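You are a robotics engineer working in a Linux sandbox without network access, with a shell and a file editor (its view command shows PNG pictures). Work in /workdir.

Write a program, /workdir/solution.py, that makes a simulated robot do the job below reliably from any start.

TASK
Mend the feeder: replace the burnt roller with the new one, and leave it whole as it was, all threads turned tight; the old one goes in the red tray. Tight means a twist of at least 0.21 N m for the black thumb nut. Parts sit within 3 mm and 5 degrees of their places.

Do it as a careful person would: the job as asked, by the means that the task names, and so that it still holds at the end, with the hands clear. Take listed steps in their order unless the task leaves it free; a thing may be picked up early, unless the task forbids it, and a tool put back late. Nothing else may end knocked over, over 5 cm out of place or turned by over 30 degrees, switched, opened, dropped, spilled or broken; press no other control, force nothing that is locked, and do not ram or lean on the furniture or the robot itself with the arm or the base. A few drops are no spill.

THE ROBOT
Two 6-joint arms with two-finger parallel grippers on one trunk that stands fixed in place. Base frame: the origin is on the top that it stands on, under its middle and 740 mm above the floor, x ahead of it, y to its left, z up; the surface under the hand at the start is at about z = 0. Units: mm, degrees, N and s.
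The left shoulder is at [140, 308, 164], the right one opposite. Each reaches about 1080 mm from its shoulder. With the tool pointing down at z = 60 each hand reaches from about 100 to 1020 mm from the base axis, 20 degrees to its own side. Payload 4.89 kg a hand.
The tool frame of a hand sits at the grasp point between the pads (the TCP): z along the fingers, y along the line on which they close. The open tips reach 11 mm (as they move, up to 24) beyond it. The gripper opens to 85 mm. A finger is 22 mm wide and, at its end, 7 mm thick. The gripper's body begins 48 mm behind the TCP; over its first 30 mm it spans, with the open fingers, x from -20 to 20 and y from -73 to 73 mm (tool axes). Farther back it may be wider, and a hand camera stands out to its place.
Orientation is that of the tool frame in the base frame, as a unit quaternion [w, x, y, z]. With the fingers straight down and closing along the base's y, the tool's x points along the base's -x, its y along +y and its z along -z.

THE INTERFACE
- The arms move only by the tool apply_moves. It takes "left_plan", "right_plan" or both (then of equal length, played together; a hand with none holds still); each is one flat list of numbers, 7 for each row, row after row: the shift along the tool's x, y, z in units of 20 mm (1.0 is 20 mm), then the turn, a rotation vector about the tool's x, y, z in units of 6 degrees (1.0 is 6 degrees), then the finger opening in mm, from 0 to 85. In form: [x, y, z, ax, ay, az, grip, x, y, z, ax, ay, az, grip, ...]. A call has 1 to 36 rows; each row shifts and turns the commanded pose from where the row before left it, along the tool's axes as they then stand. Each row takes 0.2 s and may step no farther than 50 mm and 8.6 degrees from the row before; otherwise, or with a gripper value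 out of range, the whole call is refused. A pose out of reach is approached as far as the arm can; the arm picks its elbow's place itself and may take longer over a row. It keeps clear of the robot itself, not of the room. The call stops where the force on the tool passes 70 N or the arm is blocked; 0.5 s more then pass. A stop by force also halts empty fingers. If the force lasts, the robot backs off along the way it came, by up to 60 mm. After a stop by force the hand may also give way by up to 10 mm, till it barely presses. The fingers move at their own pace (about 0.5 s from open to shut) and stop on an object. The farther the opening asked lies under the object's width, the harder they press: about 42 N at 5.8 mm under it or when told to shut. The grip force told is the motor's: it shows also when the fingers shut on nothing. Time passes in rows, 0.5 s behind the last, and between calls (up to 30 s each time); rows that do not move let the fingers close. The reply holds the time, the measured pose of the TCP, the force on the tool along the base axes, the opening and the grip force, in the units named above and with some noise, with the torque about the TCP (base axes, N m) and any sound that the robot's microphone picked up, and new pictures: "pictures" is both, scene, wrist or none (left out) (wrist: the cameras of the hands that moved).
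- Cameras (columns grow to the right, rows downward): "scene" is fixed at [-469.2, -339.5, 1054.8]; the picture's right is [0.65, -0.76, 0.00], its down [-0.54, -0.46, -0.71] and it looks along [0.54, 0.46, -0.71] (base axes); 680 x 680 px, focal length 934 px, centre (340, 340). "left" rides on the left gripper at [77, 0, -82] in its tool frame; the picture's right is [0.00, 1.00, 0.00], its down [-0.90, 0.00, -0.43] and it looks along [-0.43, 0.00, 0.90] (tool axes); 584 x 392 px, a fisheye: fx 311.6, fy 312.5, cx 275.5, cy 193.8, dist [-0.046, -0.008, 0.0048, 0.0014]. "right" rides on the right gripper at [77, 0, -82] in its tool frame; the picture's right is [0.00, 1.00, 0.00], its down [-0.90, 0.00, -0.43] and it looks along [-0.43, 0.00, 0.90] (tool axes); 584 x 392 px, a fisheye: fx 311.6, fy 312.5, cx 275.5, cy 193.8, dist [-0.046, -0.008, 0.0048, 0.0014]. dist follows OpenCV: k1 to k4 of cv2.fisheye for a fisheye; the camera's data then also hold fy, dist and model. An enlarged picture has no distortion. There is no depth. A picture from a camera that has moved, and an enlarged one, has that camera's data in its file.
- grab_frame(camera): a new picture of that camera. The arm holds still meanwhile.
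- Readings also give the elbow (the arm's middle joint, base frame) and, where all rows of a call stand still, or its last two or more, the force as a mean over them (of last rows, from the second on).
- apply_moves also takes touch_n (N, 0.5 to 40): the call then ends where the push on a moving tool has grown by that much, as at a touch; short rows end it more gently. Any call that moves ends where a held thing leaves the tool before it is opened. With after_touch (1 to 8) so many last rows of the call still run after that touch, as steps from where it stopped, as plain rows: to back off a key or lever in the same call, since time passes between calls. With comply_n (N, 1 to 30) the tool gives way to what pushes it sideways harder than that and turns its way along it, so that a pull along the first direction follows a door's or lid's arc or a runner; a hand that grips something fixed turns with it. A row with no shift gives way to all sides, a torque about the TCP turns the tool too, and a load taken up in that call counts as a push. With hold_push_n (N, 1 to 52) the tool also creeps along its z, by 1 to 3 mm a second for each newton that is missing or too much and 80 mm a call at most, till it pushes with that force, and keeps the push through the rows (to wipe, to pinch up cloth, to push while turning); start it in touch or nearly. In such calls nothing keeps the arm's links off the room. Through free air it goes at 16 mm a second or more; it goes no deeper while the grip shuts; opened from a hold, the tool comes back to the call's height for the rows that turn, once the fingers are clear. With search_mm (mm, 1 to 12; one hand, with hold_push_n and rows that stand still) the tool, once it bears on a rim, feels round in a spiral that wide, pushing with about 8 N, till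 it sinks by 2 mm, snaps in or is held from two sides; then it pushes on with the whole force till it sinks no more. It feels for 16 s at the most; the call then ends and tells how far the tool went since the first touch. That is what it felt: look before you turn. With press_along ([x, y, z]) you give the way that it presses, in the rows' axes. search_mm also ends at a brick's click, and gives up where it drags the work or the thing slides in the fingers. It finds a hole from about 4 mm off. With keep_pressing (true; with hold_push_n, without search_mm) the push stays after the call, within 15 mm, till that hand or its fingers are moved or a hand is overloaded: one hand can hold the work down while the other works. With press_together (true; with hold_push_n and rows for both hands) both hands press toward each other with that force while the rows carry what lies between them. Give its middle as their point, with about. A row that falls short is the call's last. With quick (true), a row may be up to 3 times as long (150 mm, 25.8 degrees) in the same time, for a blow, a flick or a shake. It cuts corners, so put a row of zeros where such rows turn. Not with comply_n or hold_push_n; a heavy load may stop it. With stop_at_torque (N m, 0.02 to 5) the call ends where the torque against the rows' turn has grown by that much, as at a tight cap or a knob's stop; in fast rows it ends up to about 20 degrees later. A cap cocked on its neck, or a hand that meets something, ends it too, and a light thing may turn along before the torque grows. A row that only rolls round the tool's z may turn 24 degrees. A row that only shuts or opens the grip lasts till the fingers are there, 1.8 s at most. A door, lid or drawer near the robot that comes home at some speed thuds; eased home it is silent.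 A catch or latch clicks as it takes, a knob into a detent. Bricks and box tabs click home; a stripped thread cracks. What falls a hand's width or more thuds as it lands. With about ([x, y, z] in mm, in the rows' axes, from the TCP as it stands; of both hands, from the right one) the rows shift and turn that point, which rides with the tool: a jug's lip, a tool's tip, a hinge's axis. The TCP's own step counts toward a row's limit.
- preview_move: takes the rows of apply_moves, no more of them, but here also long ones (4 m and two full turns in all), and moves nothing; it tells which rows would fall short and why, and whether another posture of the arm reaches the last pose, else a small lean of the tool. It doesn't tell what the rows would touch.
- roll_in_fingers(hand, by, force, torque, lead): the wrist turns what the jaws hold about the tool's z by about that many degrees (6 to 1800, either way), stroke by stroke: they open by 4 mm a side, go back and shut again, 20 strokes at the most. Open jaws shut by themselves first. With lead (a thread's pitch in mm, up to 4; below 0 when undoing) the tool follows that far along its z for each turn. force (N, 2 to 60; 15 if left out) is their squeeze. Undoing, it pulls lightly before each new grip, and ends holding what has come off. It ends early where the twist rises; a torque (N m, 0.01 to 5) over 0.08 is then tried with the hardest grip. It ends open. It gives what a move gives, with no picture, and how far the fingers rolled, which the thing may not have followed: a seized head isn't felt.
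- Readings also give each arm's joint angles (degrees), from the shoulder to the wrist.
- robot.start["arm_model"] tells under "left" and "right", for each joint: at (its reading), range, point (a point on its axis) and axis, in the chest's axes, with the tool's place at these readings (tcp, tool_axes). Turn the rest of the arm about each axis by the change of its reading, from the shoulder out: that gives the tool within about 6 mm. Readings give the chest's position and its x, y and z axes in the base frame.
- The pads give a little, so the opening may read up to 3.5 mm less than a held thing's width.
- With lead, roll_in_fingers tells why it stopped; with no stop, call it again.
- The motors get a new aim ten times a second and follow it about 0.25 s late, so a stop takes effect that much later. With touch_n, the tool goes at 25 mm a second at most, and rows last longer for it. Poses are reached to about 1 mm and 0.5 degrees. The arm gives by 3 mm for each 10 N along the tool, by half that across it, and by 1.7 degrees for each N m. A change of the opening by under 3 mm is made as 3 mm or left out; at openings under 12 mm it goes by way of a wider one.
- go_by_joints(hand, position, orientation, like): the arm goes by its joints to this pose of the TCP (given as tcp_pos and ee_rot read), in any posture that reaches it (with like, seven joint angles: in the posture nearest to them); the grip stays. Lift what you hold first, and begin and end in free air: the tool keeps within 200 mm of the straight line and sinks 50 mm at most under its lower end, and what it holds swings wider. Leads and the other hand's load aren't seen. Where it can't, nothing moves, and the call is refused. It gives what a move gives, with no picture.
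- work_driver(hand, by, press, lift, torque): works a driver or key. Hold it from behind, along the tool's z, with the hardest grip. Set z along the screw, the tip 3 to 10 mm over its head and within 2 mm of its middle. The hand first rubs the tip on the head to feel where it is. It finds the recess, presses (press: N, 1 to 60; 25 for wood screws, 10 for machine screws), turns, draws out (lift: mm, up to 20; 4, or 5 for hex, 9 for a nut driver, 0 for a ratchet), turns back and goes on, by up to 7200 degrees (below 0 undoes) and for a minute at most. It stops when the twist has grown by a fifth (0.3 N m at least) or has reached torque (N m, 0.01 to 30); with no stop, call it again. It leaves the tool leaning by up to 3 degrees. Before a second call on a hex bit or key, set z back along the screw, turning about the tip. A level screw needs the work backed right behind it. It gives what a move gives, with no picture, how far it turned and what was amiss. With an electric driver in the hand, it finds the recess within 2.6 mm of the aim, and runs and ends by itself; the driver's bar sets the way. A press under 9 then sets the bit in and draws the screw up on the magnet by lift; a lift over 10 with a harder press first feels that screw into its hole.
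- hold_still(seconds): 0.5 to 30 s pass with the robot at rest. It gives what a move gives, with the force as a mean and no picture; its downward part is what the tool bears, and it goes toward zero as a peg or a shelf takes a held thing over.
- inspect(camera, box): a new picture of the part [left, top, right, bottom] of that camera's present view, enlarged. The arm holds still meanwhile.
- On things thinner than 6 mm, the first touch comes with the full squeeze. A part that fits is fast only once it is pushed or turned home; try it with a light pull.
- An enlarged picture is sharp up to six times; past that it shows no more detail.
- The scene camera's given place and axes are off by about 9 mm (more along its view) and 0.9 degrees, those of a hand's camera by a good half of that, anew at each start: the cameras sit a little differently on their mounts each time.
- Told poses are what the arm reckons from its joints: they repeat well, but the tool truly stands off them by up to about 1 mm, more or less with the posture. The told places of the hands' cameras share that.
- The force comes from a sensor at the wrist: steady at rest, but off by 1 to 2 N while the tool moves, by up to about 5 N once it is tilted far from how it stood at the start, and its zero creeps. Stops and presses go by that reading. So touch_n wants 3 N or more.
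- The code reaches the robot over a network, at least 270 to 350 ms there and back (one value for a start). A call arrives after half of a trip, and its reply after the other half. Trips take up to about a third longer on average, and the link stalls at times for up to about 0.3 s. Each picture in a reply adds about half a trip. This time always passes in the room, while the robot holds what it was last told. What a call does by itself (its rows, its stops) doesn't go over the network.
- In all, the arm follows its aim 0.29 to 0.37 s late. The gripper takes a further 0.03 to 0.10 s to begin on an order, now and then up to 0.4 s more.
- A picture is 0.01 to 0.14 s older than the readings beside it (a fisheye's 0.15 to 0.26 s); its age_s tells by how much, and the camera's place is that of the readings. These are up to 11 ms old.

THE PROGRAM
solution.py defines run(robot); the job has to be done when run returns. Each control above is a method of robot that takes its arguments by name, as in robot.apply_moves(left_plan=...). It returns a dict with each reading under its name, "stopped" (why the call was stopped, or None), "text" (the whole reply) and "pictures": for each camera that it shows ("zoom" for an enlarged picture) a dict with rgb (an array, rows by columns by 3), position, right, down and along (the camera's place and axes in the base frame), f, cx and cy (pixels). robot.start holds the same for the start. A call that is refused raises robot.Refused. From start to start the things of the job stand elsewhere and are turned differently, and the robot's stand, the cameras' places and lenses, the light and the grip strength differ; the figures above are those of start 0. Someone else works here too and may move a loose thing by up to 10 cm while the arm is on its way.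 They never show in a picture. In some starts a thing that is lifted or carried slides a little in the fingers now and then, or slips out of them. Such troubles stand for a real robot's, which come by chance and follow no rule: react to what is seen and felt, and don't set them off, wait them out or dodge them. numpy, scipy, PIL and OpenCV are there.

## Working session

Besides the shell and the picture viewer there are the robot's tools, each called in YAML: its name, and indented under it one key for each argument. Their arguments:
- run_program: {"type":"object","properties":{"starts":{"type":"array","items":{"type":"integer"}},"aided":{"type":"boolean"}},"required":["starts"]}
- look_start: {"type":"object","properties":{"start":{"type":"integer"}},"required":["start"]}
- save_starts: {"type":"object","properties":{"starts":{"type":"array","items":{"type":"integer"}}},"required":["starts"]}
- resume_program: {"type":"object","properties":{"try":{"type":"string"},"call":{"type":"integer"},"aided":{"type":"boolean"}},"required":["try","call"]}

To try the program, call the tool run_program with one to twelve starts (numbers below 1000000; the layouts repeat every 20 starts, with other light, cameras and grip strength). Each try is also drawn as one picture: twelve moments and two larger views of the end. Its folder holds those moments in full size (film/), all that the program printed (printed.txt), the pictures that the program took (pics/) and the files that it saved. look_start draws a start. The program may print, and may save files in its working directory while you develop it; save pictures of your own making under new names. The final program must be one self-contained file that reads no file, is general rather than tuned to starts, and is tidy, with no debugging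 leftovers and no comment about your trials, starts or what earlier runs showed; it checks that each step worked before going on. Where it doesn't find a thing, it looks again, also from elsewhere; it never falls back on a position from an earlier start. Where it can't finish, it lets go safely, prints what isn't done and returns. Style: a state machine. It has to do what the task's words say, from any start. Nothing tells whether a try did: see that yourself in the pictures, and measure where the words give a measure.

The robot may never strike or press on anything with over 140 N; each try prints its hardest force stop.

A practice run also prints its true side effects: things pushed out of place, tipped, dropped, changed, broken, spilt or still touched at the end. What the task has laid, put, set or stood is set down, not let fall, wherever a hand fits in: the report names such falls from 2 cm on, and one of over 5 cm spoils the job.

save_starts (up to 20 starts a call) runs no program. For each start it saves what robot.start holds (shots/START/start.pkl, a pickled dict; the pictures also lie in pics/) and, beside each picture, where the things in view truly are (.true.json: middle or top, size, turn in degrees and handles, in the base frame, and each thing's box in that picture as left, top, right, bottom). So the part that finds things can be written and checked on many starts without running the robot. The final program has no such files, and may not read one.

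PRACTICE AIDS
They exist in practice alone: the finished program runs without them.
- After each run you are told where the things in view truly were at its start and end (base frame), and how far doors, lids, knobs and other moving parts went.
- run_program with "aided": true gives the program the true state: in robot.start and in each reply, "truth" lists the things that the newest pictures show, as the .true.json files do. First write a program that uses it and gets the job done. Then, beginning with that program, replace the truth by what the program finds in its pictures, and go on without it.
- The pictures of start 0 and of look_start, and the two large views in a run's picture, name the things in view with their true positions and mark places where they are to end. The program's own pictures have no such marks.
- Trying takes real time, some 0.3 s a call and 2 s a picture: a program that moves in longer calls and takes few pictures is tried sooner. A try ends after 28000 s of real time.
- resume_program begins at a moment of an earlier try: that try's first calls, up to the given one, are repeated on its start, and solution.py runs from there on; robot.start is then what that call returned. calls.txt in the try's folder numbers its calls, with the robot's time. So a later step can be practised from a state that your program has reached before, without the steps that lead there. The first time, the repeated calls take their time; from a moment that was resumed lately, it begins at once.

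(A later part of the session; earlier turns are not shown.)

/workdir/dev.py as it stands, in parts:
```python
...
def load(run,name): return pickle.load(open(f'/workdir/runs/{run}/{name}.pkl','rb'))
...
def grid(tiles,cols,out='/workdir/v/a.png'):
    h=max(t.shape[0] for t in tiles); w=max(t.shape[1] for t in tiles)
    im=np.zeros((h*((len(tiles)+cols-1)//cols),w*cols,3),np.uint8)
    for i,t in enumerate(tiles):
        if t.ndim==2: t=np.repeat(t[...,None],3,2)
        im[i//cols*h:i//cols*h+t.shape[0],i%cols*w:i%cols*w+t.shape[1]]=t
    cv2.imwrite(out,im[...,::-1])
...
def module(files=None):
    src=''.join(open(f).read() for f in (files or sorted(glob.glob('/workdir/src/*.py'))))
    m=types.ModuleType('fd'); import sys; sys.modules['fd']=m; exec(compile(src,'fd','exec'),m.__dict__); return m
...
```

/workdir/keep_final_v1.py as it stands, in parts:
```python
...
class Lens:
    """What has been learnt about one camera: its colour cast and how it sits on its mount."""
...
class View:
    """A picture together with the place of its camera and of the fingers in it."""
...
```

run_program:
  starts: [200,201,202,204,205,207,209,210,213,214,216,217]
  aided: true

```text
start 200: the program ran to its end; ended at 467 s after 226 calls; force stops 0; side effects: fu cap2 on the floor; picture: runs/016_start200/film.png
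truly, at the start (base frame, mm): metal drive roller middle [270.0, 272.0, 42.0], turned -90.0 degrees; new roller middle [149.0, 281.0, 24.0], turned -16.0 degrees; bridge bar middle [270.0, 250.0, 83.0], turned -90.0 degrees; orange guard middle [270.0, 250.0, 100.0], turned -90.0 degrees; black thumb nut middle [270.0, 342.0, 100.0], turned -90.0 degrees; black thumb nut middle [270.0, 158.0, 100.0], turned -90.0 degrees; burnt roller middle [270.0, 228.0, 42.0], turned -90.0 degrees; scrap top [157.0, 23.0, 4.0], turned -60.0 degrees; leaflet middle [567.0, 368.0, 133.0], turned -107.0 degrees; red tray middle [157.0, 23.0, 18.0], turned -60.0 degrees
truly, at the end (base frame, mm): metal drive roller middle [270.0, 272.0, 42.0], turned -90.0 degrees; new roller middle [149.0, 281.0, 24.0], turned -16.0 degrees; brass collar middle [270.0, 272.0, 72.0], turned -90.0 degrees; brass collar middle [270.0, 228.0, 72.0], turned -90.0 degrees; bridge bar middle [272.0, 262.0, 112.0], turned -92.0 degrees; orange guard middle [404.0, 207.0, 12.0], turned -93.0 degrees; blue shaft cap middle [233.0, 256.0, 25.0], turned -75.0 degrees; black thumb nut middle [362.0, 238.0, 9.0], turned 176.0 degrees; burnt roller middle [270.0, 228.0, 42.0], turned -90.0 degrees; scrap top [157.0, 23.0, 4.0], turned -60.0 degrees; red tray middle [157.0, 23.0, 18.0], turned -60.0 degrees; leaflet middle [569.0, 368.0, 133.0], turned -107.0 degrees
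DROP thumb nut from [-87.0, 25.0, 130.0] to [-89.0, 21.0, 100.0] tilt 0
DROP thumb nut from [47.0, 30.0, 130.0] to [53.0, 129.0, 9.0] tilt 0
DROP guard from [53.0, 26.0, 130.0] to [43.0, 135.0, 12.0] tilt 0
DROP cap from [7.0, -35.0, 130.0] to [-7.0, -36.0, 25.0] tilt 180
DROP cap from [29.0, -12.0, 130.0] to [-130.0, -1073.0, -729.0] tilt 86
DROP bridge bar from [-17.0, 4.0, 130.0] to [-13.0, 3.0, 112.0] tilt 0
670s real, cpu 20; Setback in PARK: dropped. | Setback in PICK: the collar is not on the feeder. | Not done: the collar on the table. | Not done: the burnt roller in the red tray. | Not done: the new roller on the feeder. | Not done: the collar on the feeder. | Not done: the bridge bar on the feeder. | Not done: the cap on the feeder. | Not done: the guard on the feeder. | Not done: the thumb nut on the feeder.

start 201: the program ran to its end; ended at 588 s after 277 calls; force stops 0; side effects: fu burnt was dropped, not set down; picture: runs/016_start201/film.png
truly, at the start (base frame, mm): metal drive roller middle [210.0, -182.0, 42.0], turned -45.0 degrees; new roller middle [10.0, -137.0, 24.0], turned 177.0 degrees; bridge bar middle [226.0, -198.0, 83.0], turned -45.0 degrees; orange guard middle [226.0, -198.0, 100.0], turned -45.0 degrees; black thumb nut middle [161.0, -133.0, 100.0], turned -45.0 degrees; black thumb nut middle [291.0, -263.0, 100.0], turned -45.0 degrees; burnt roller middle [242.0, -214.0, 42.0], turned -45.0 degrees; scrap top [414.0, -327.0, 4.0], turned -52.0 degrees; leaflet middle [353.0, 61.0, 133.0], turned -32.0 degrees
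truly, at the end (base frame, mm): metal drive roller middle [210.0, -182.0, 42.0], turned -45.0 degrees; new roller middle [-12.0, -240.0, 23.0], turned -29.0 degrees; brass collar middle [210.0, -182.0, 72.0], turned -45.0 degrees; brass collar middle [324.0, -121.0, 6.0], turned -37.0 degrees; bridge bar middle [194.0, -301.0, 5.0], turned -31.0 degrees; orange guard middle [-100.0, -200.0, 12.0], turned -45.0 degrees; blue shaft cap middle [326.0, -45.0, 11.0], turned 148.0 degrees; blue shaft cap middle [430.0, -133.0, 7.0], turned 159.0 degrees; black thumb nut middle [373.0, -77.0, 12.0], turned -15.0 degrees; black thumb nut middle [-52.0, -234.0, 12.0], turned -145.0 degrees; burnt roller middle [273.0, -239.0, 42.0], turned -68.0 degrees; scrap top [414.0, -327.0, 4.0], turned -52.0 degrees
DROP thumb nut from [-81.0, 9.0, 130.0] to [16.0, 189.0, 12.0] tilt 36
DROP thumb nut from [75.0, 20.0, 130.0] to [77.0, 19.0, 100.0] tilt 0
DROP cap from [-20.0, 12.0, 129.0] to [-40.0, 178.0, 11.0] tilt 86
DROP cap from [21.0, 5.0, 130.0] to [96.0, 191.0, 7.0] tilt 0
DROP bridge bar from [44.0, -23.0, 130.0] to [50.0, -95.0, 5.0] tilt 180
DROP collar from [17.0, 18.0, 130.0] to [-24.0, -1.0, 72.0] tilt 0
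DROP burnt roller from [56.0, 7.0, 130.0] to [61.0, 4.0, 42.0] tilt 0
DROP new roller from [18.0, -3.0, 130.0] to [-138.0, -199.0, 23.0] tilt 85
experiment over
856s real, cpu 23; Setback in PARK: dropped. | Setback in SCRAP: dropped.

start 202: the program ran to its end; ended at 494 s after 227 calls; force stops 0; side effects: none; picture: runs/016_start202/film.png
truly, at the start (base frame, mm): metal drive roller middle [281.0, -253.0, 42.0], turned -45.0 degrees; new roller middle [317.0, -120.0, 24.0], turned -168.0 degrees; bridge bar middle [297.0, -269.0, 83.0], turned -45.0 degrees; orange guard middle [297.0, -269.0, 100.0], turned -45.0 degrees; black thumb nut middle [232.0, -204.0, 100.0], turned -45.0 degrees; black thumb nut middle [362.0, -334.0, 100.0], turned -45.0 degrees; burnt roller middle [313.0, -285.0, 42.0], turned -45.0 degrees; scrap top [268.0, -439.0, 4.0], turned -140.0 degrees; leaflet middle [473.0, -13.0, 133.0], turned -36.0 degrees; red tray middle [268.0, -439.0, 18.0], turned -140.0 degrees
truly, at the end (base frame, mm): metal drive roller middle [281.0, -253.0, 42.0], turned -45.0 degrees; new roller middle [317.0, -120.0, 24.0], turned -168.0 degrees; brass collar middle [281.0, -253.0, 72.0], turned -45.0 degrees; brass collar middle [313.0, -285.0, 72.0], turned -45.0 degrees; bridge bar middle [290.0, -262.0, 112.0], turned -44.0 degrees; orange guard middle [440.0, -241.0, 12.0], turned -45.0 degrees; blue shaft cap middle [417.0, -105.0, 11.0], turned 152.0 degrees; blue shaft cap middle [331.0, -303.0, 124.0], turned -47.0 degrees; black thumb nut middle [345.0, -106.0, 15.0], turned 129.0 degrees; black thumb nut middle [490.0, -278.0, 12.0], turned -84.0 degrees; burnt roller middle [313.0, -285.0, 42.0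], turned -45.0 degrees; scrap top [268.0, -439.0, 4.0], turned -140.0 degrees; red tray middle [268.0, -439.0, 18.0], turned -140.0 degrees; leaflet middle [473.0, -13.0, 133.0], turned -36.0 degrees
DROP thumb nut from [-79.0, 17.0, 130.0] to [-82.0, 147.0, 15.0] tilt 90
DROP thumb nut from [88.0, 6.0, 130.0] to [61.0, 9.0, 100.0] tilt 180
DROP cap from [-8.0, -1.0, 130.0] to [-33.0, 199.0, 11.0] tilt 86
DROP cap from [64.0, -2.0, 130.0] to [59.0, -2.0, 95.0] tilt 0
DROP bridge bar from [-13.0, -2.0, 130.0] to [-10.0, -1.0, 112.0] tilt 0
729s real, cpu 20; Setback in PARK: dropped. | Setback in PICK: the collar is not on the feeder. | Not done: the collar on the table. | Not done: the burnt roller in the red tray. | Not done: the new roller on the feeder. | Not done: the collar on the feeder. | Not done: the bridge bar on the feeder. | Not done: the cap on the feeder. | Not done: the guard on the feeder. | Not done: the thumb nut on the feeder.

start 204: the program ran to its end; ended at 618 s after 300 calls; force stops 0; side effects: fu burnt was dropped, not set down; picture: runs/016_start204/film.png
truly, at the start (base frame, mm): metal drive roller middle [270.0, -128.0, 42.0], turned -90.0 degrees; new roller middle [392.0, -204.0, 24.0], turned -19.0 degrees; brass collar middle [270.0, -128.0, 72.0], turned -90.0 degrees; brass collar middle [270.0, -172.0, 72.0], turned -90.0 degrees; bridge bar middle [270.0, -150.0, 83.0], turned -90.0 degrees; orange guard middle [270.0, -150.0, 100.0], turned -90.0 degrees; blue shaft cap middle [270.0, -127.0, 95.0], turned -90.0 degrees; blue shaft cap middle [270.0, -172.0, 95.0], turned -90.0 degrees; black thumb nut middle [270.0, -58.0, 100.0], turned -90.0 degrees; black thumb nut middle [270.0, -242.0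, 100.0], turned -90.0 degrees; burnt roller middle [270.0, -172.0, 42.0], turned -90.0 degrees; scrap top [241.0, -371.0, 4.0], turned -72.0 degrees; leaflet middle [577.0, -274.0, 133.0], turned -81.0 degrees
truly, at the end (base frame, mm): metal drive roller middle [270.0, -127.0, 42.0], turned -90.0 degrees; new roller middle [382.0, -236.0, 22.0], turned 12.0 degrees; brass collar middle [270.0, -127.0, 72.0], turned -90.0 degrees; brass collar middle [245.0, -150.0, 29.0], turned -140.0 degrees; bridge bar middle [359.0, -73.0, 5.0], turned -89.0 degrees; orange guard middle [61.0, -129.0, 12.0], turned -108.0 degrees; blue shaft cap middle [233.0, -104.0, 25.0], turned 146.0 degrees; blue shaft cap middle [58.0, -219.0, 11.0], turned -101.0 degrees; black thumb nut middle [228.0, -80.0, 27.0], turned -61.0 degrees; black thumb nut middle [41.0, -298.0, 9.0], turned -158.0 degrees; burnt roller middle [137.0, -204.0, 22.0], turned -57.0 degrees; scrap top [241.0, -371.0, 4.0], turned -72.0 degrees; leaflet middle [577.0, -274.0, 133.0], turned -81.0 degrees; red tray middle [241.0, -371.0, 18.0], turned -72.0 degrees
DROP thumb nut from [-71.0, -40.0, 130.0] to [-71.0, -42.0, 27.0] tilt 0
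DROP thumb nut from [82.0, -14.0, 130.0] to [148.0, -228.0, 9.0] tilt 180
DROP guard from [3.0, -30.0, 130.0] to [-21.0, -207.0, 12.0] tilt 180
DROP cap from [-9.0, -49.0, 130.0] to [-7.0, -52.0, 25.0] tilt 0
DROP cap from [20.0, -9.0, 130.0] to [17.0, -72.0, 11.0] tilt 86
DROP bridge bar from [-53.0, 3.0, 130.0] to [-77.0, 89.0, 5.0] tilt 180
DROP collar from [-2.0, -36.0, 130.0] to [-24.0, 0.0, 72.0] tilt 0
DROP burnt roller from [-4.0, -4.0, 130.0] to [54.0, -133.0, 22.0] tilt 90
DROP new roller from [28.0, 26.0, 130.0] to [85.0, 113.0, 22.0] tilt 90
experiment over
910s real, cpu 26; Setback in PARK: dropped. | The burnt roller needs another grip to go into the tray.

start 205: the program ran to its end; ended at 629 s after 286 calls; force stops 0; side effects: fu burnt was dropped, not set down; picture: runs/016_start205/film.png
truly, at the start (base frame, mm): metal drive roller middle [270.0, -228.0, 42.0], turned -90.0 degrees; new roller middle [111.0, -231.0, 24.0], turned -135.0 degrees; bridge bar middle [270.0, -250.0, 83.0], turned -90.0 degrees; orange guard middle [270.0, -250.0, 100.0], turned -90.0 degrees; black thumb nut middle [270.0, -158.0, 100.0], turned -90.0 degrees; black thumb nut middle [270.0, -342.0, 100.0], turned -90.0 degrees; burnt roller middle [270.0, -272.0, 42.0], turned -90.0 degrees; scrap top [315.0, -520.0, 4.0], turned -63.0 degrees; red tray middle [315.0, -520.0, 18.0], turned -63.0 degrees; leaflet middle [551.0, -289.0, 133.0], turned -102.0 degrees
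truly, at the end (base frame, mm): metal drive roller middle [270.0, -227.0, 42.0], turned -89.0 degrees; new roller middle [396.0, -134.0, 24.0], turned -131.0 degrees; brass collar middle [270.0, -227.0, 72.0], turned -89.0 degrees; brass collar middle [304.0, -102.0, 6.0], turned 152.0 degrees; bridge bar middle [189.0, -240.0, 5.0], turned -93.0 degrees; orange guard middle [280.0, -40.0, 12.0], turned 0.0 degrees; blue shaft cap middle [426.0, -228.0, 7.0], turned -163.0 degrees; blue shaft cap middle [388.0, -315.0, 7.0], turned -156.0 degrees; black thumb nut middle [319.0, -291.0, 27.0], turned -77.0 degrees; black thumb nut middle [431.0, -347.0, 16.0], turned -108.0 degrees; burnt roller middle [379.0, -262.0, 22.0], turned 93.0 degrees; scrap top [315.0, -520.0, 4.0], turned -63.0 degrees; leaflet middle [551.0, -289.0, 133.0], turned -102.0 degrees; red tray middle [315.0, -520.0, 18.0], turned -63.0 degrees
DROP thumb nut from [-82.0, 10.0, 131.0] to [16.0, 33.0, 27.0] tilt 180
DROP thumb nut from [81.0, 15.0, 130.0] to [96.0, 161.0, 16.0] tilt 137
DROP cap from [-14.0, 31.0, 130.0] to [-23.0, 155.0, 7.0] tilt 180
DROP cap from [26.0, 38.0, 130.0] to [64.0, 118.0, 7.0] tilt 180
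DROP bridge bar from [-16.0, -32.0, 130.0] to [-9.0, -82.0, 5.0] tilt 180
DROP collar from [-3.0, 30.0, 130.0] to [-23.0, -1.0, 72.0] tilt 0
DROP burnt roller from [80.0, 12.0, 130.0] to [11.0, 108.0, 22.0] tilt 90
DROP new roller from [-117.0, 121.0, 89.0] to [-117.0, 124.0, 24.0] tilt 0
experiment over
874s real, cpu 24; Setback in PARK: dropped. | Setback in SCRAP: dropped.

start 207: the program ran to its end; ended at 612 s after 290 calls; force stops 0; side effects: fu burnt was dropped, not set down; picture: runs/016_start207/film.png
truly, at the start (base frame, mm): metal drive roller middle [281.0, -253.0, 42.0], turned -45.0 degrees; new roller middle [166.0, -112.0, 24.0], turned -101.0 degrees; brass collar middle [281.0, -253.0, 72.0], turned -45.0 degrees; brass collar middle [313.0, -285.0, 72.0], turned -45.0 degrees; bridge bar middle [297.0, -269.0, 83.0], turned -45.0 degrees; orange guard middle [297.0, -269.0, 100.0], turned -45.0 degrees; blue shaft cap middle [281.0, -253.0, 95.0], turned -45.0 degrees; black thumb nut middle [232.0, -204.0, 100.0], turned -45.0 degrees; black thumb nut middle [362.0, -334.0, 100.0], turned -45.0 degrees; burnt roller middle [313.0, -285.0, 42.0], turned -45.0 degrees; scrap top [539.0, -389.0, 4.0], turned -75.0 degrees; leaflet middle [451.0, -8.0, 133.0], turned -56.0 degrees; red tray middle [539.0, -389.0, 18.0], turned -75.0 degrees
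truly, at the end (base frame, mm): metal drive roller middle [281.0, -253.0, 42.0], turned -45.0 degrees; new roller middle [429.0, -213.0, 22.0], turned -156.0 degrees; brass collar middle [281.0, -253.0, 72.0], turned -44.0 degrees; brass collar middle [362.0, -195.0, 16.0], turned 179.0 degrees; bridge bar middle [358.0, -205.0, 5.0], turned -51.0 degrees; orange guard middle [320.0, -500.0, 12.0], turned -165.0 degrees; blue shaft cap middle [389.0, -170.0, 11.0], turned 167.0 degrees; blue shaft cap middle [316.0, -225.0, 25.0], turned -159.0 degrees; black thumb nut middle [399.0, -495.0, 12.0], turned -133.0 degrees; black thumb nut middle [-240.0, 147.0, 15.0], turned -1.0 degrees; burnt roller middle [551.0, -356.0, 24.0], turned 18.0 degrees; scrap top [632.0, -436.0, 4.0], turned -115.0 degrees; leaflet middle [451.0, -7.0, 133.0], turned -56.0 degrees; red tray middle [632.0, -436.0, 18.0], turned -115.0 degrees
DROP thumb nut from [-77.0, 15.0, 130.0] to [-77.0, 15.0, 100.0] tilt 0
DROP thumb nut from [89.0, 4.0, 130.0] to [-674.0, -84.0, 15.0] tilt 90
DROP cap from [-18.0, 14.0, 130.0] to [-4.0, 135.0, 11.0] tilt 86
DROP cap from [-5.0, 30.0, 130.0] to [1.0, 38.0, 25.0] tilt 0
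DROP bridge bar from [-11.0, 8.0, 130.0] to [-1.0, 88.0, 5.0] tilt 180
DROP collar from [11.0, 5.0, 130.0] to [-22.0, -0.0, 72.0] tilt 0
DROP burnt roller from [36.0, 5.0, 130.0] to [242.0, 117.0, 24.0] tilt 0
DROP new roller from [15.0, -0.0, 130.0] to [55.0, 132.0, 22.0] tilt 90
experiment over
880s real, cpu 24; Setback in PARK: dropped. | Setback in SCRAP: dropped.

start 209: the program ran to its end; ended at 619 s after 297 calls; force stops 0; side effects: fu burnt was dropped, not set down; picture: runs/016_start209/film.png
truly, at the start (base frame, mm): metal drive roller middle [210.0, -182.0, 42.0], turned -45.0 degrees; new roller middle [-1.0, -263.0, 24.0], turned 3.0 degrees; bridge bar middle [226.0, -198.0, 83.0], turned -45.0 degrees; orange guard middle [226.0, -198.0, 100.0], turned -45.0 degrees; black thumb nut middle [161.0, -133.0, 100.0], turned -45.0 degrees; black thumb nut middle [291.0, -263.0, 100.0], turned -45.0 degrees; burnt roller middle [242.0, -214.0, 42.0], turned -45.0 degrees; scrap top [318.0, -412.0, 4.0], turned -32.0 degrees; leaflet middle [441.0, 2.0, 133.0], turned -42.0 degrees; red tray middle [318.0, -412.0, 18.0], turned -32.0 degrees
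truly, at the end (base frame, mm): metal drive roller middle [210.0, -182.0, 42.0], turned -45.0 degrees; new roller middle [459.0, -374.0, 24.0], turned 124.0 degrees; brass collar middle [210.0, -182.0, 72.0], turned -45.0 degrees; brass collar middle [276.0, -214.0, 24.0], turned -21.0 degrees; bridge bar middle [263.0, -50.0, 20.0], turned -38.0 degrees; orange guard middle [333.0, -128.0, 12.0], turned -56.0 degrees; blue shaft cap middle [412.0, -115.0, 11.0], turned 45.0 degrees; blue shaft cap middle [319.0, -162.0, 11.0], turned 96.0 degrees; black thumb nut middle [264.0, -90.0, 9.0], turned -139.0 degrees; black thumb nut middle [337.0, -68.0, 15.0], turned -27.0 degrees; burnt roller middle [178.0, -449.0, 24.0], turned 109.0 degrees; scrap top [321.0, -424.0, 4.0], turned -22.0 degrees; red tray middle [321.0, -424.0, 18.0], turned -22.0 degrees; leaflet middle [441.0, 2.0, 133.0], turned -42.0 degrees
DROP thumb nut from [-62.0, 34.0, 130.0] to [-60.0, 67.0, 17.0] tilt 132
DROP thumb nut from [83.0, 13.0, 130.0] to [-18.0, 159.0, 15.0] tilt 90
DROP guard from [23.0, 20.0, 130.0] to [25.0, 118.0, 12.0] tilt 0
DROP cap from [27.0, 14.0, 131.0] to [72.0, 190.0, 11.0] tilt 87
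DROP cap from [32.0, 4.0, 130.0] to [41.0, 85.0, 11.0] tilt 86
DROP bridge bar from [-48.0, 24.0, 130.0] to [-79.0, 130.0, 20.0] tilt 172
DROP collar from [63.0, 15.0, 130.0] to [-23.0, -1.0, 72.0] tilt 0
DROP burnt roller from [46.0, -10.0, 130.0] to [144.0, -212.0, 24.0] tilt 0
DROP new roller from [203.0, 74.0, 91.0] to [289.0, 41.0, 24.0] tilt 180
experiment over
919s real, cpu 23; Setback in PARK: dropped. | Setback in SCRAP: dropped.

start 210: the program ran to its end; ended at 590 s after 279 calls; force stops 0; side effects: fu roller on the floor; fu burnt was dropped, not set down; picture: runs/016_start210/film.png
truly, at the start (base frame, mm): metal drive roller middle [270.0, -27.0, 42.0], turned -90.0 degrees; new roller middle [145.0, -45.0, 24.0], turned 137.0 degrees; bridge bar middle [270.0, -50.0, 83.0], turned -90.0 degrees; orange guard middle [270.0, -50.0, 100.0], turned -90.0 degrees; black thumb nut middle [270.0, 42.0, 100.0], turned -90.0 degrees; black thumb nut middle [270.0, -142.0, 100.0], turned -90.0 degrees; burnt roller middle [270.0, -72.0, 42.0], turned -90.0 degrees; scrap top [246.0, -280.0, 4.0], turned -116.0 degrees; leaflet middle [603.0, -142.0, 133.0], turned -93.0 degrees; red tray middle [246.0, -280.0, 18.0], turned -116.0 degrees
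truly, at the end (base frame, mm): metal drive roller middle [270.0, -27.0, 42.0], turned -90.0 degrees; new roller middle [-817.0, -513.0, -718.0], turned -67.0 degrees; brass collar middle [270.0, -27.0, 72.0], turned -90.0 degrees; brass collar middle [161.0, -6.0, 6.0], turned -140.0 degrees; bridge bar middle [345.0, -66.0, 5.0], turned -90.0 degrees; orange guard middle [279.0, 160.0, 12.0], turned 0.0 degrees; blue shaft cap middle [495.0, -144.0, 7.0], turned -55.0 degrees; blue shaft cap middle [381.0, 33.0, 7.0], turned 10.0 degrees; black thumb nut middle [466.0, -47.0, 9.0], turned 92.0 degrees; black thumb nut middle [369.0, 178.0, 12.0], turned 18.0 degrees; burnt roller middle [267.0, -104.0, 42.0], turned -115.0 degrees; scrap top [246.0, -280.0, 4.0], turned -116.0 degrees; red tray middle [246.0, -280.0, 18.0], turned -116.0 degrees; leaflet middle [603.0, -142.0, 133.0], turned -93.0 degrees
DROP thumb nut from [-83.0, 11.0, 130.0] to [-4.0, 196.0, 9.0] tilt 180
DROP thumb nut from [87.0, 27.0, 130.0] to [88.0, 20.0, 100.0] tilt 0
DROP cap from [-16.0, 10.0, 129.0] to [92.0, 226.0, 7.0] tilt 180
DROP cap from [24.0, 5.0, 130.0] to [-86.0, 94.0, 7.0] tilt 180
DROP bridge bar from [26.0, 41.0, 130.0] to [15.0, 76.0, 5.0] tilt 180
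DROP collar from [32.0, -16.0, 130.0] to [-24.0, 0.0, 72.0] tilt 0
DROP burnt roller from [56.0, -4.0, 130.0] to [53.0, -2.0, 42.0] tilt 0
DROP new roller from [21.0, -5.0, 130.0] to [468.0, -1084.0, -718.0] tilt 90
experiment over
841s real, cpu 23; Setback in PARK: dropped. | Setback in SCRAP: dropped.

start 213: the program ran to its end; ended at 583 s after 272 calls; force stops 0; side effects: fu nut2 on the floor; fu burnt was dropped, not set down; picture: runs/016_start213/film.png
truly, at the start (base frame, mm): metal drive roller middle [270.0, 72.0, 42.0], turned -90.0 degrees; new roller middle [141.0, 56.0, 24.0], turned 6.0 degrees; brass collar middle [270.0, 72.0, 72.0], turned -90.0 degrees; brass collar middle [270.0, 28.0, 72.0], turned -90.0 degrees; bridge bar middle [270.0, 50.0, 83.0], turned -90.0 degrees; orange guard middle [270.0, 50.0, 100.0], turned -90.0 degrees; blue shaft cap middle [270.0, 73.0, 95.0], turned -90.0 degrees; blue shaft cap middle [270.0, 28.0, 95.0], turned -90.0 degrees; black thumb nut middle [270.0, 142.0, 100.0], turned -90.0 degrees; black thumb nut middle [270.0, -42.0, 100.0], turned -90.0 degrees; burnt roller middle [270.0, 28.0, 42.0], turned -90.0 degrees; scrap top [296.0, -214.0, 4.0], turned -83.0 degrees; leaflet middle [603.0, -22.0, 133.0], turned -106.0 degrees; red tray middle [296.0, -214.0, 18.0], turned -83.0 degrees
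truly, at the end (base frame, mm): metal drive roller middle [270.0, 73.0, 42.0], turned -90.0 degrees; new roller middle [230.0, 36.0, 42.0], turned -74.0 degrees; brass collar middle [270.0, 73.0, 72.0], turned -90.0 degrees; brass collar middle [195.0, 34.0, 6.0], turned 147.0 degrees; bridge bar middle [281.0, 260.0, 5.0], turned 0.0 degrees; orange guard middle [401.0, 59.0, 12.0], turned -90.0 degrees; blue shaft cap middle [172.0, 39.0, 7.0], turned -47.0 degrees; blue shaft cap middle [237.0, -11.0, 25.0], turned -68.0 degrees; black thumb nut middle [320.0, 108.0, 27.0], turned -85.0 degrees; burnt roller middle [378.0, -147.0, 22.0], turned 177.0 degrees; scrap top [291.0, -216.0, 4.0], turned -82.0 degrees; red tray middle [291.0, -216.0, 18.0], turned -82.0 degrees; leaflet middle [606.0, -24.0, 133.0], turned -105.0 degrees
DROP thumb nut from [-61.0, 50.0, 130.0] to [-57.0, 52.0, 27.0] tilt 0
DROP thumb nut from [82.0, 11.0, 130.0] to [-1221.0, 533.0, -726.0] tilt 90
DROP cap from [4.0, -26.0, 130.0] to [9.0, -97.0, 7.0] tilt 0
DROP cap from [49.0, -41.0, 130.0] to [48.0, -29.0, 25.0] tilt 0
DROP collar from [26.0, -5.0, 130.0] to [-23.0, 2.0, 72.0] tilt 0
DROP burnt roller from [81.0, 6.0, 130.0] to [199.0, 106.0, 22.0] tilt 90
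DROP new roller from [12.0, -42.0, 130.0] to [13.0, -39.0, 42.0] tilt 0
experiment over
840s real, cpu 23; Setback in PARK: dropped. | Setback in SCRAP: dropped.

start 214: the program ran to its end; ended at 625 s after 296 calls; force stops 0; side effects: fu burnt was dropped, not set down; picture: runs/016_start214/film.png
truly, at the start (base frame, mm): metal drive roller middle [281.0, -253.0, 42.0], turned -45.0 degrees; new roller middle [138.0, -107.0, 24.0], turned -129.0 degrees; bridge bar middle [297.0, -269.0, 83.0], turned -45.0 degrees; orange guard middle [297.0, -269.0, 100.0], turned -45.0 degrees; black thumb nut middle [232.0, -204.0, 100.0], turned -45.0 degrees; black thumb nut middle [362.0, -334.0, 100.0], turned -45.0 degrees; burnt roller middle [313.0, -285.0, 42.0], turned -45.0 degrees; scrap top [419.0, -462.0, 4.0], turned -38.0 degrees; leaflet middle [496.0, -79.0, 133.0], turned -31.0 degrees; red tray middle [419.0, -462.0, 18.0], turned -38.0 degrees
truly, at the end (base frame, mm): metal drive roller middle [281.0, -253.0, 42.0], turned -45.0 degrees; new roller middle [384.0, -231.0, 24.0], turned -69.0 degrees; brass collar middle [281.0, -253.0, 72.0], turned -45.0 degrees; brass collar middle [340.0, -247.0, 38.0], turned -52.0 degrees; bridge bar middle [520.0, -319.0, 5.0], turned -45.0 degrees; orange guard middle [254.0, -377.0, 12.0], turned -61.0 degrees; blue shaft cap middle [318.0, -233.0, 25.0], turned -41.0 degrees; blue shaft cap middle [340.0, -248.0, 25.0], turned -35.0 degrees; black thumb nut middle [32.0, -312.0, 15.0], turned -25.0 degrees; black thumb nut middle [411.0, -263.0, 9.0], turned 179.0 degrees; burnt roller middle [133.0, -142.0, 24.0], turned 165.0 degrees; scrap top [419.0, -462.0, 4.0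], turned -38.0 degrees; leaflet middle [496.0, -79.0, 133.0], turned -31.0 degrees; red tray middle [419.0, -462.0, 18.0], turned -38.0 degrees
DROP thumb nut from [-69.0, 25.0, 130.0] to [-74.0, 20.0, 100.0] tilt 0
DROP thumb nut from [58.0, 44.0, 130.0] to [59.0, 43.0, 27.0] tilt 0
DROP guard from [40.0, -40.0, 130.0] to [44.0, -106.0, 12.0] tilt 0
DROP cap from [-12.0, 40.0, 130.0] to [-12.0, 41.0, 25.0] tilt 0
DROP cap from [16.0, 47.0, 130.0] to [14.0, 46.0, 25.0] tilt 0
DROP collar from [15.0, 52.0, 130.0] to [-24.0, 0.0, 72.0] tilt 0
DROP burnt roller from [73.0, -12.0, 130.0] to [-207.0, -26.0, 24.0] tilt 180
DROP new roller from [-15.0, 1.0, 129.0] to [33.0, 89.0, 24.0] tilt 0
experiment over
931s real, cpu 24; Setback in PARK: dropped. | Setback in SCRAP: dropped.

start 216: the program ran to its end; ended at 617 s after 289 calls; force stops 0; side effects: fu burnt was dropped, not set down; picture: runs/016_start216/film.png
truly, at the start (base frame, mm): metal drive roller middle [270.0, 73.0, 42.0], turned -90.0 degrees; new roller middle [377.0, 285.0, 24.0], turned 127.0 degrees; brass collar middle [270.0, 73.0, 72.0], turned -90.0 degrees; brass collar middle [270.0, 28.0, 72.0], turned -90.0 degrees; bridge bar middle [270.0, 50.0, 83.0], turned -90.0 degrees; orange guard middle [270.0, 50.0, 100.0], turned -90.0 degrees; blue shaft cap middle [270.0, 73.0, 95.0], turned -90.0 degrees; blue shaft cap middle [270.0, 28.0, 95.0], turned -90.0 degrees; black thumb nut middle [270.0, 142.0, 100.0], turned -90.0 degrees; black thumb nut middle [270.0, -42.0, 100.0], turned -90.0 degrees; burnt roller middle [270.0, 28.0, 42.0], turned -90.0 degrees; scrap top [127.0, -83.0, 4.0], turned -109.0 degrees; leaflet middle [654.0, 145.0, 133.0], turned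 -85.0 degrees
truly, at the end (base frame, mm): metal drive roller middle [270.0, 73.0, 42.0], turned -90.0 degrees; new roller middle [447.0, 17.0, 31.0], turned 38.0 degrees; brass collar middle [270.0, 73.0, 72.0], turned -90.0 degrees; brass collar middle [237.0, 45.0, 24.0], turned -141.0 degrees; bridge bar middle [379.0, -61.0, 5.0], turned -90.0 degrees; orange guard middle [507.0, 19.0, 12.0], turned -97.0 degrees; blue shaft cap middle [196.0, 31.0, 7.0], turned 152.0 degrees; blue shaft cap middle [473.0, 4.0, 7.0], turned -166.0 degrees; black thumb nut middle [399.0, 115.0, 9.0], turned -99.0 degrees; black thumb nut middle [198.0, -11.0, 9.0], turned 130.0 degrees; burnt roller middle [129.0, -116.0, 25.0], turned 146.0 degrees; scrap top [118.0, -86.0, 4.0], turned -105.0 degrees; leaflet middle [654.0, 145.0, 133.0], turned -85.0 degrees; red tray middle [118.0, -86.0, 18.0], turned -105.0 degrees
DROP thumb nut from [-63.0, 53.0, 130.0] to [-64.0, 129.0, 9.0] tilt 180
DROP thumb nut from [62.0, -38.0, 130.0] to [61.0, -72.0, 9.0] tilt 0
DROP guard from [25.0, 29.0, 130.0] to [31.0, 232.0, 12.0] tilt 180
DROP cap from [-19.0, -45.0, 130.0] to [19.0, -74.0, 7.0] tilt 0
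DROP cap from [23.0, 7.0, 130.0] to [22.0, -0.0, 137.0] tilt 0
DROP collar from [10.0, -22.0, 130.0] not seen
DROP burnt roller from [48.0, -33.0, 130.0] to [22.0, -0.0, 42.0] tilt 0
DROP new roller from [-15.0, 16.0, 130.0] to [34.0, 177.0, 31.0] tilt 31
experiment over
895s real, cpu 24; Setback in PARK: dropped. | Setback in SCRAP: dropped.

start 217: the program ran to its end; ended at 588 s after 292 calls; force stops 0; side effects: fu burnt was dropped, not set down; picture: runs/016_start217/film.png
truly, at the start (base frame, mm): metal drive roller middle [270.0, -227.0, 42.0], turned -90.0 degrees; new roller middle [246.0, 92.0, 24.0], turned -91.0 degrees; bridge bar middle [270.0, -250.0, 83.0], turned -90.0 degrees; orange guard middle [270.0, -250.0, 100.0], turned -90.0 degrees; black thumb nut middle [270.0, -158.0, 100.0], turned -90.0 degrees; black thumb nut middle [270.0, -342.0, 100.0], turned -90.0 degrees; burnt roller middle [270.0, -272.0, 42.0], turned -90.0 degrees; scrap top [270.0, -502.0, 4.0], turned -118.0 degrees; leaflet middle [536.0, -260.0, 133.0], turned -103.0 degrees; red tray middle [270.0, -502.0, 18.0], turned -118.0 degrees
truly, at the end (base frame, mm): metal drive roller middle [270.0, -227.0, 42.0], turned -90.0 degrees; new roller middle [341.0, -288.0, 31.0], turned -158.0 degrees; brass collar middle [270.0, -227.0, 72.0], turned -90.0 degrees; brass collar middle [130.0, -283.0, 6.0], turned -31.0 degrees; bridge bar middle [370.0, -235.0, 5.0], turned -86.0 degrees; orange guard middle [140.0, -159.0, 12.0], turned -90.0 degrees; blue shaft cap middle [430.0, -253.0, 7.0], turned -113.0 degrees; blue shaft cap middle [304.0, -243.0, 25.0], turned -92.0 degrees; black thumb nut middle [158.0, -79.0, 12.0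], turned -74.0 degrees; black thumb nut middle [415.0, -301.0, 9.0], turned -119.0 degrees; burnt roller middle [344.0, -417.0, 22.0], turned 56.0 degrees; scrap top [270.0, -502.0, 4.0], turned -118.0 degrees; leaflet middle [538.0, -260.0, 133.0], turned -103.0 degrees; red tray middle [270.0, -502.0, 18.0], turned -118.0 degrees
DROP thumb nut from [-81.0, 19.0, 130.0] to [-81.0, 19.0, 100.0] tilt 0
DROP thumb nut from [88.0, 4.0, 130.0] to [60.0, 137.0, 9.0] tilt 0
DROP cap from [-24.0, 14.0, 130.0] to [6.0, 80.0, 7.0] tilt 0
DROP cap from [-1.0, 34.0, 130.0] to [-3.0, 33.0, 25.0] tilt 0
DROP bridge bar from [-12.0, 3.0, 130.0] to [-15.0, 82.0, 18.0] tilt 173
DROP collar from [10.0, 0.0, 130.0] to [-24.0, -0.0, 72.0] tilt 0
DROP burnt roller from [37.0, 0.0, 130.0] to [166.0, 74.0, 22.0] tilt 90
DROP new roller from [15.0, -0.0, 130.0] to [37.0, 71.0, 31.0] tilt 132
experiment over
866s real, cpu 24; Setback in PARK: dropped. | Setback in SCRAP: dropped.
```

```bash
cd /workdir
cat >> dev.py <<'E'
def unpack(m,d):
    v=m.View.__new__(m.View); v.__dict__.update(d['view']); v.cache={}; v.raw=cv2.imdecode(d['png'],1)
    v.lens=m.Lens(); v.lens.__dict__.update(d['lens']); return v
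def drops(pat='016_*'):
    for f in sorted(glob.glob(f'/workdir/runs/{pat}/drop*.pkl')):
        d=pickle.load(open(f,'rb')); d['name']=f.split('start')[1].replace('/drop','-').replace('.pkl',''); yield d
def label(im,t,size=None):
    im=cv2.resize(im,(size,int(size*im.shape[0]/im.shape[1])),interpolation=cv2.INTER_AREA) if size else im.copy()
    cv2.putText(im,t,(2,12),cv2.FONT_HERSHEY_SIMPLEX,0.42,(255,255,0),1,cv2.LINE_AA); return im
E
cat > t11.py <<'E'
import dev,sys
m=dev.module(); T=[]
for d in dev.drops():
    if d['kind'] in sys.argv[1:] and d['close']:
        t=d['truth']; T.append(dev.label(dev.unpack(m,d['close'][0]).raw,f"{d['name']} z{t['centre'][2]:.0f} t{t['tilt']}",200))
dev.grid(T,8)
E
python3 t11.py "thumb nut" cap
```

```text
(no output)
```

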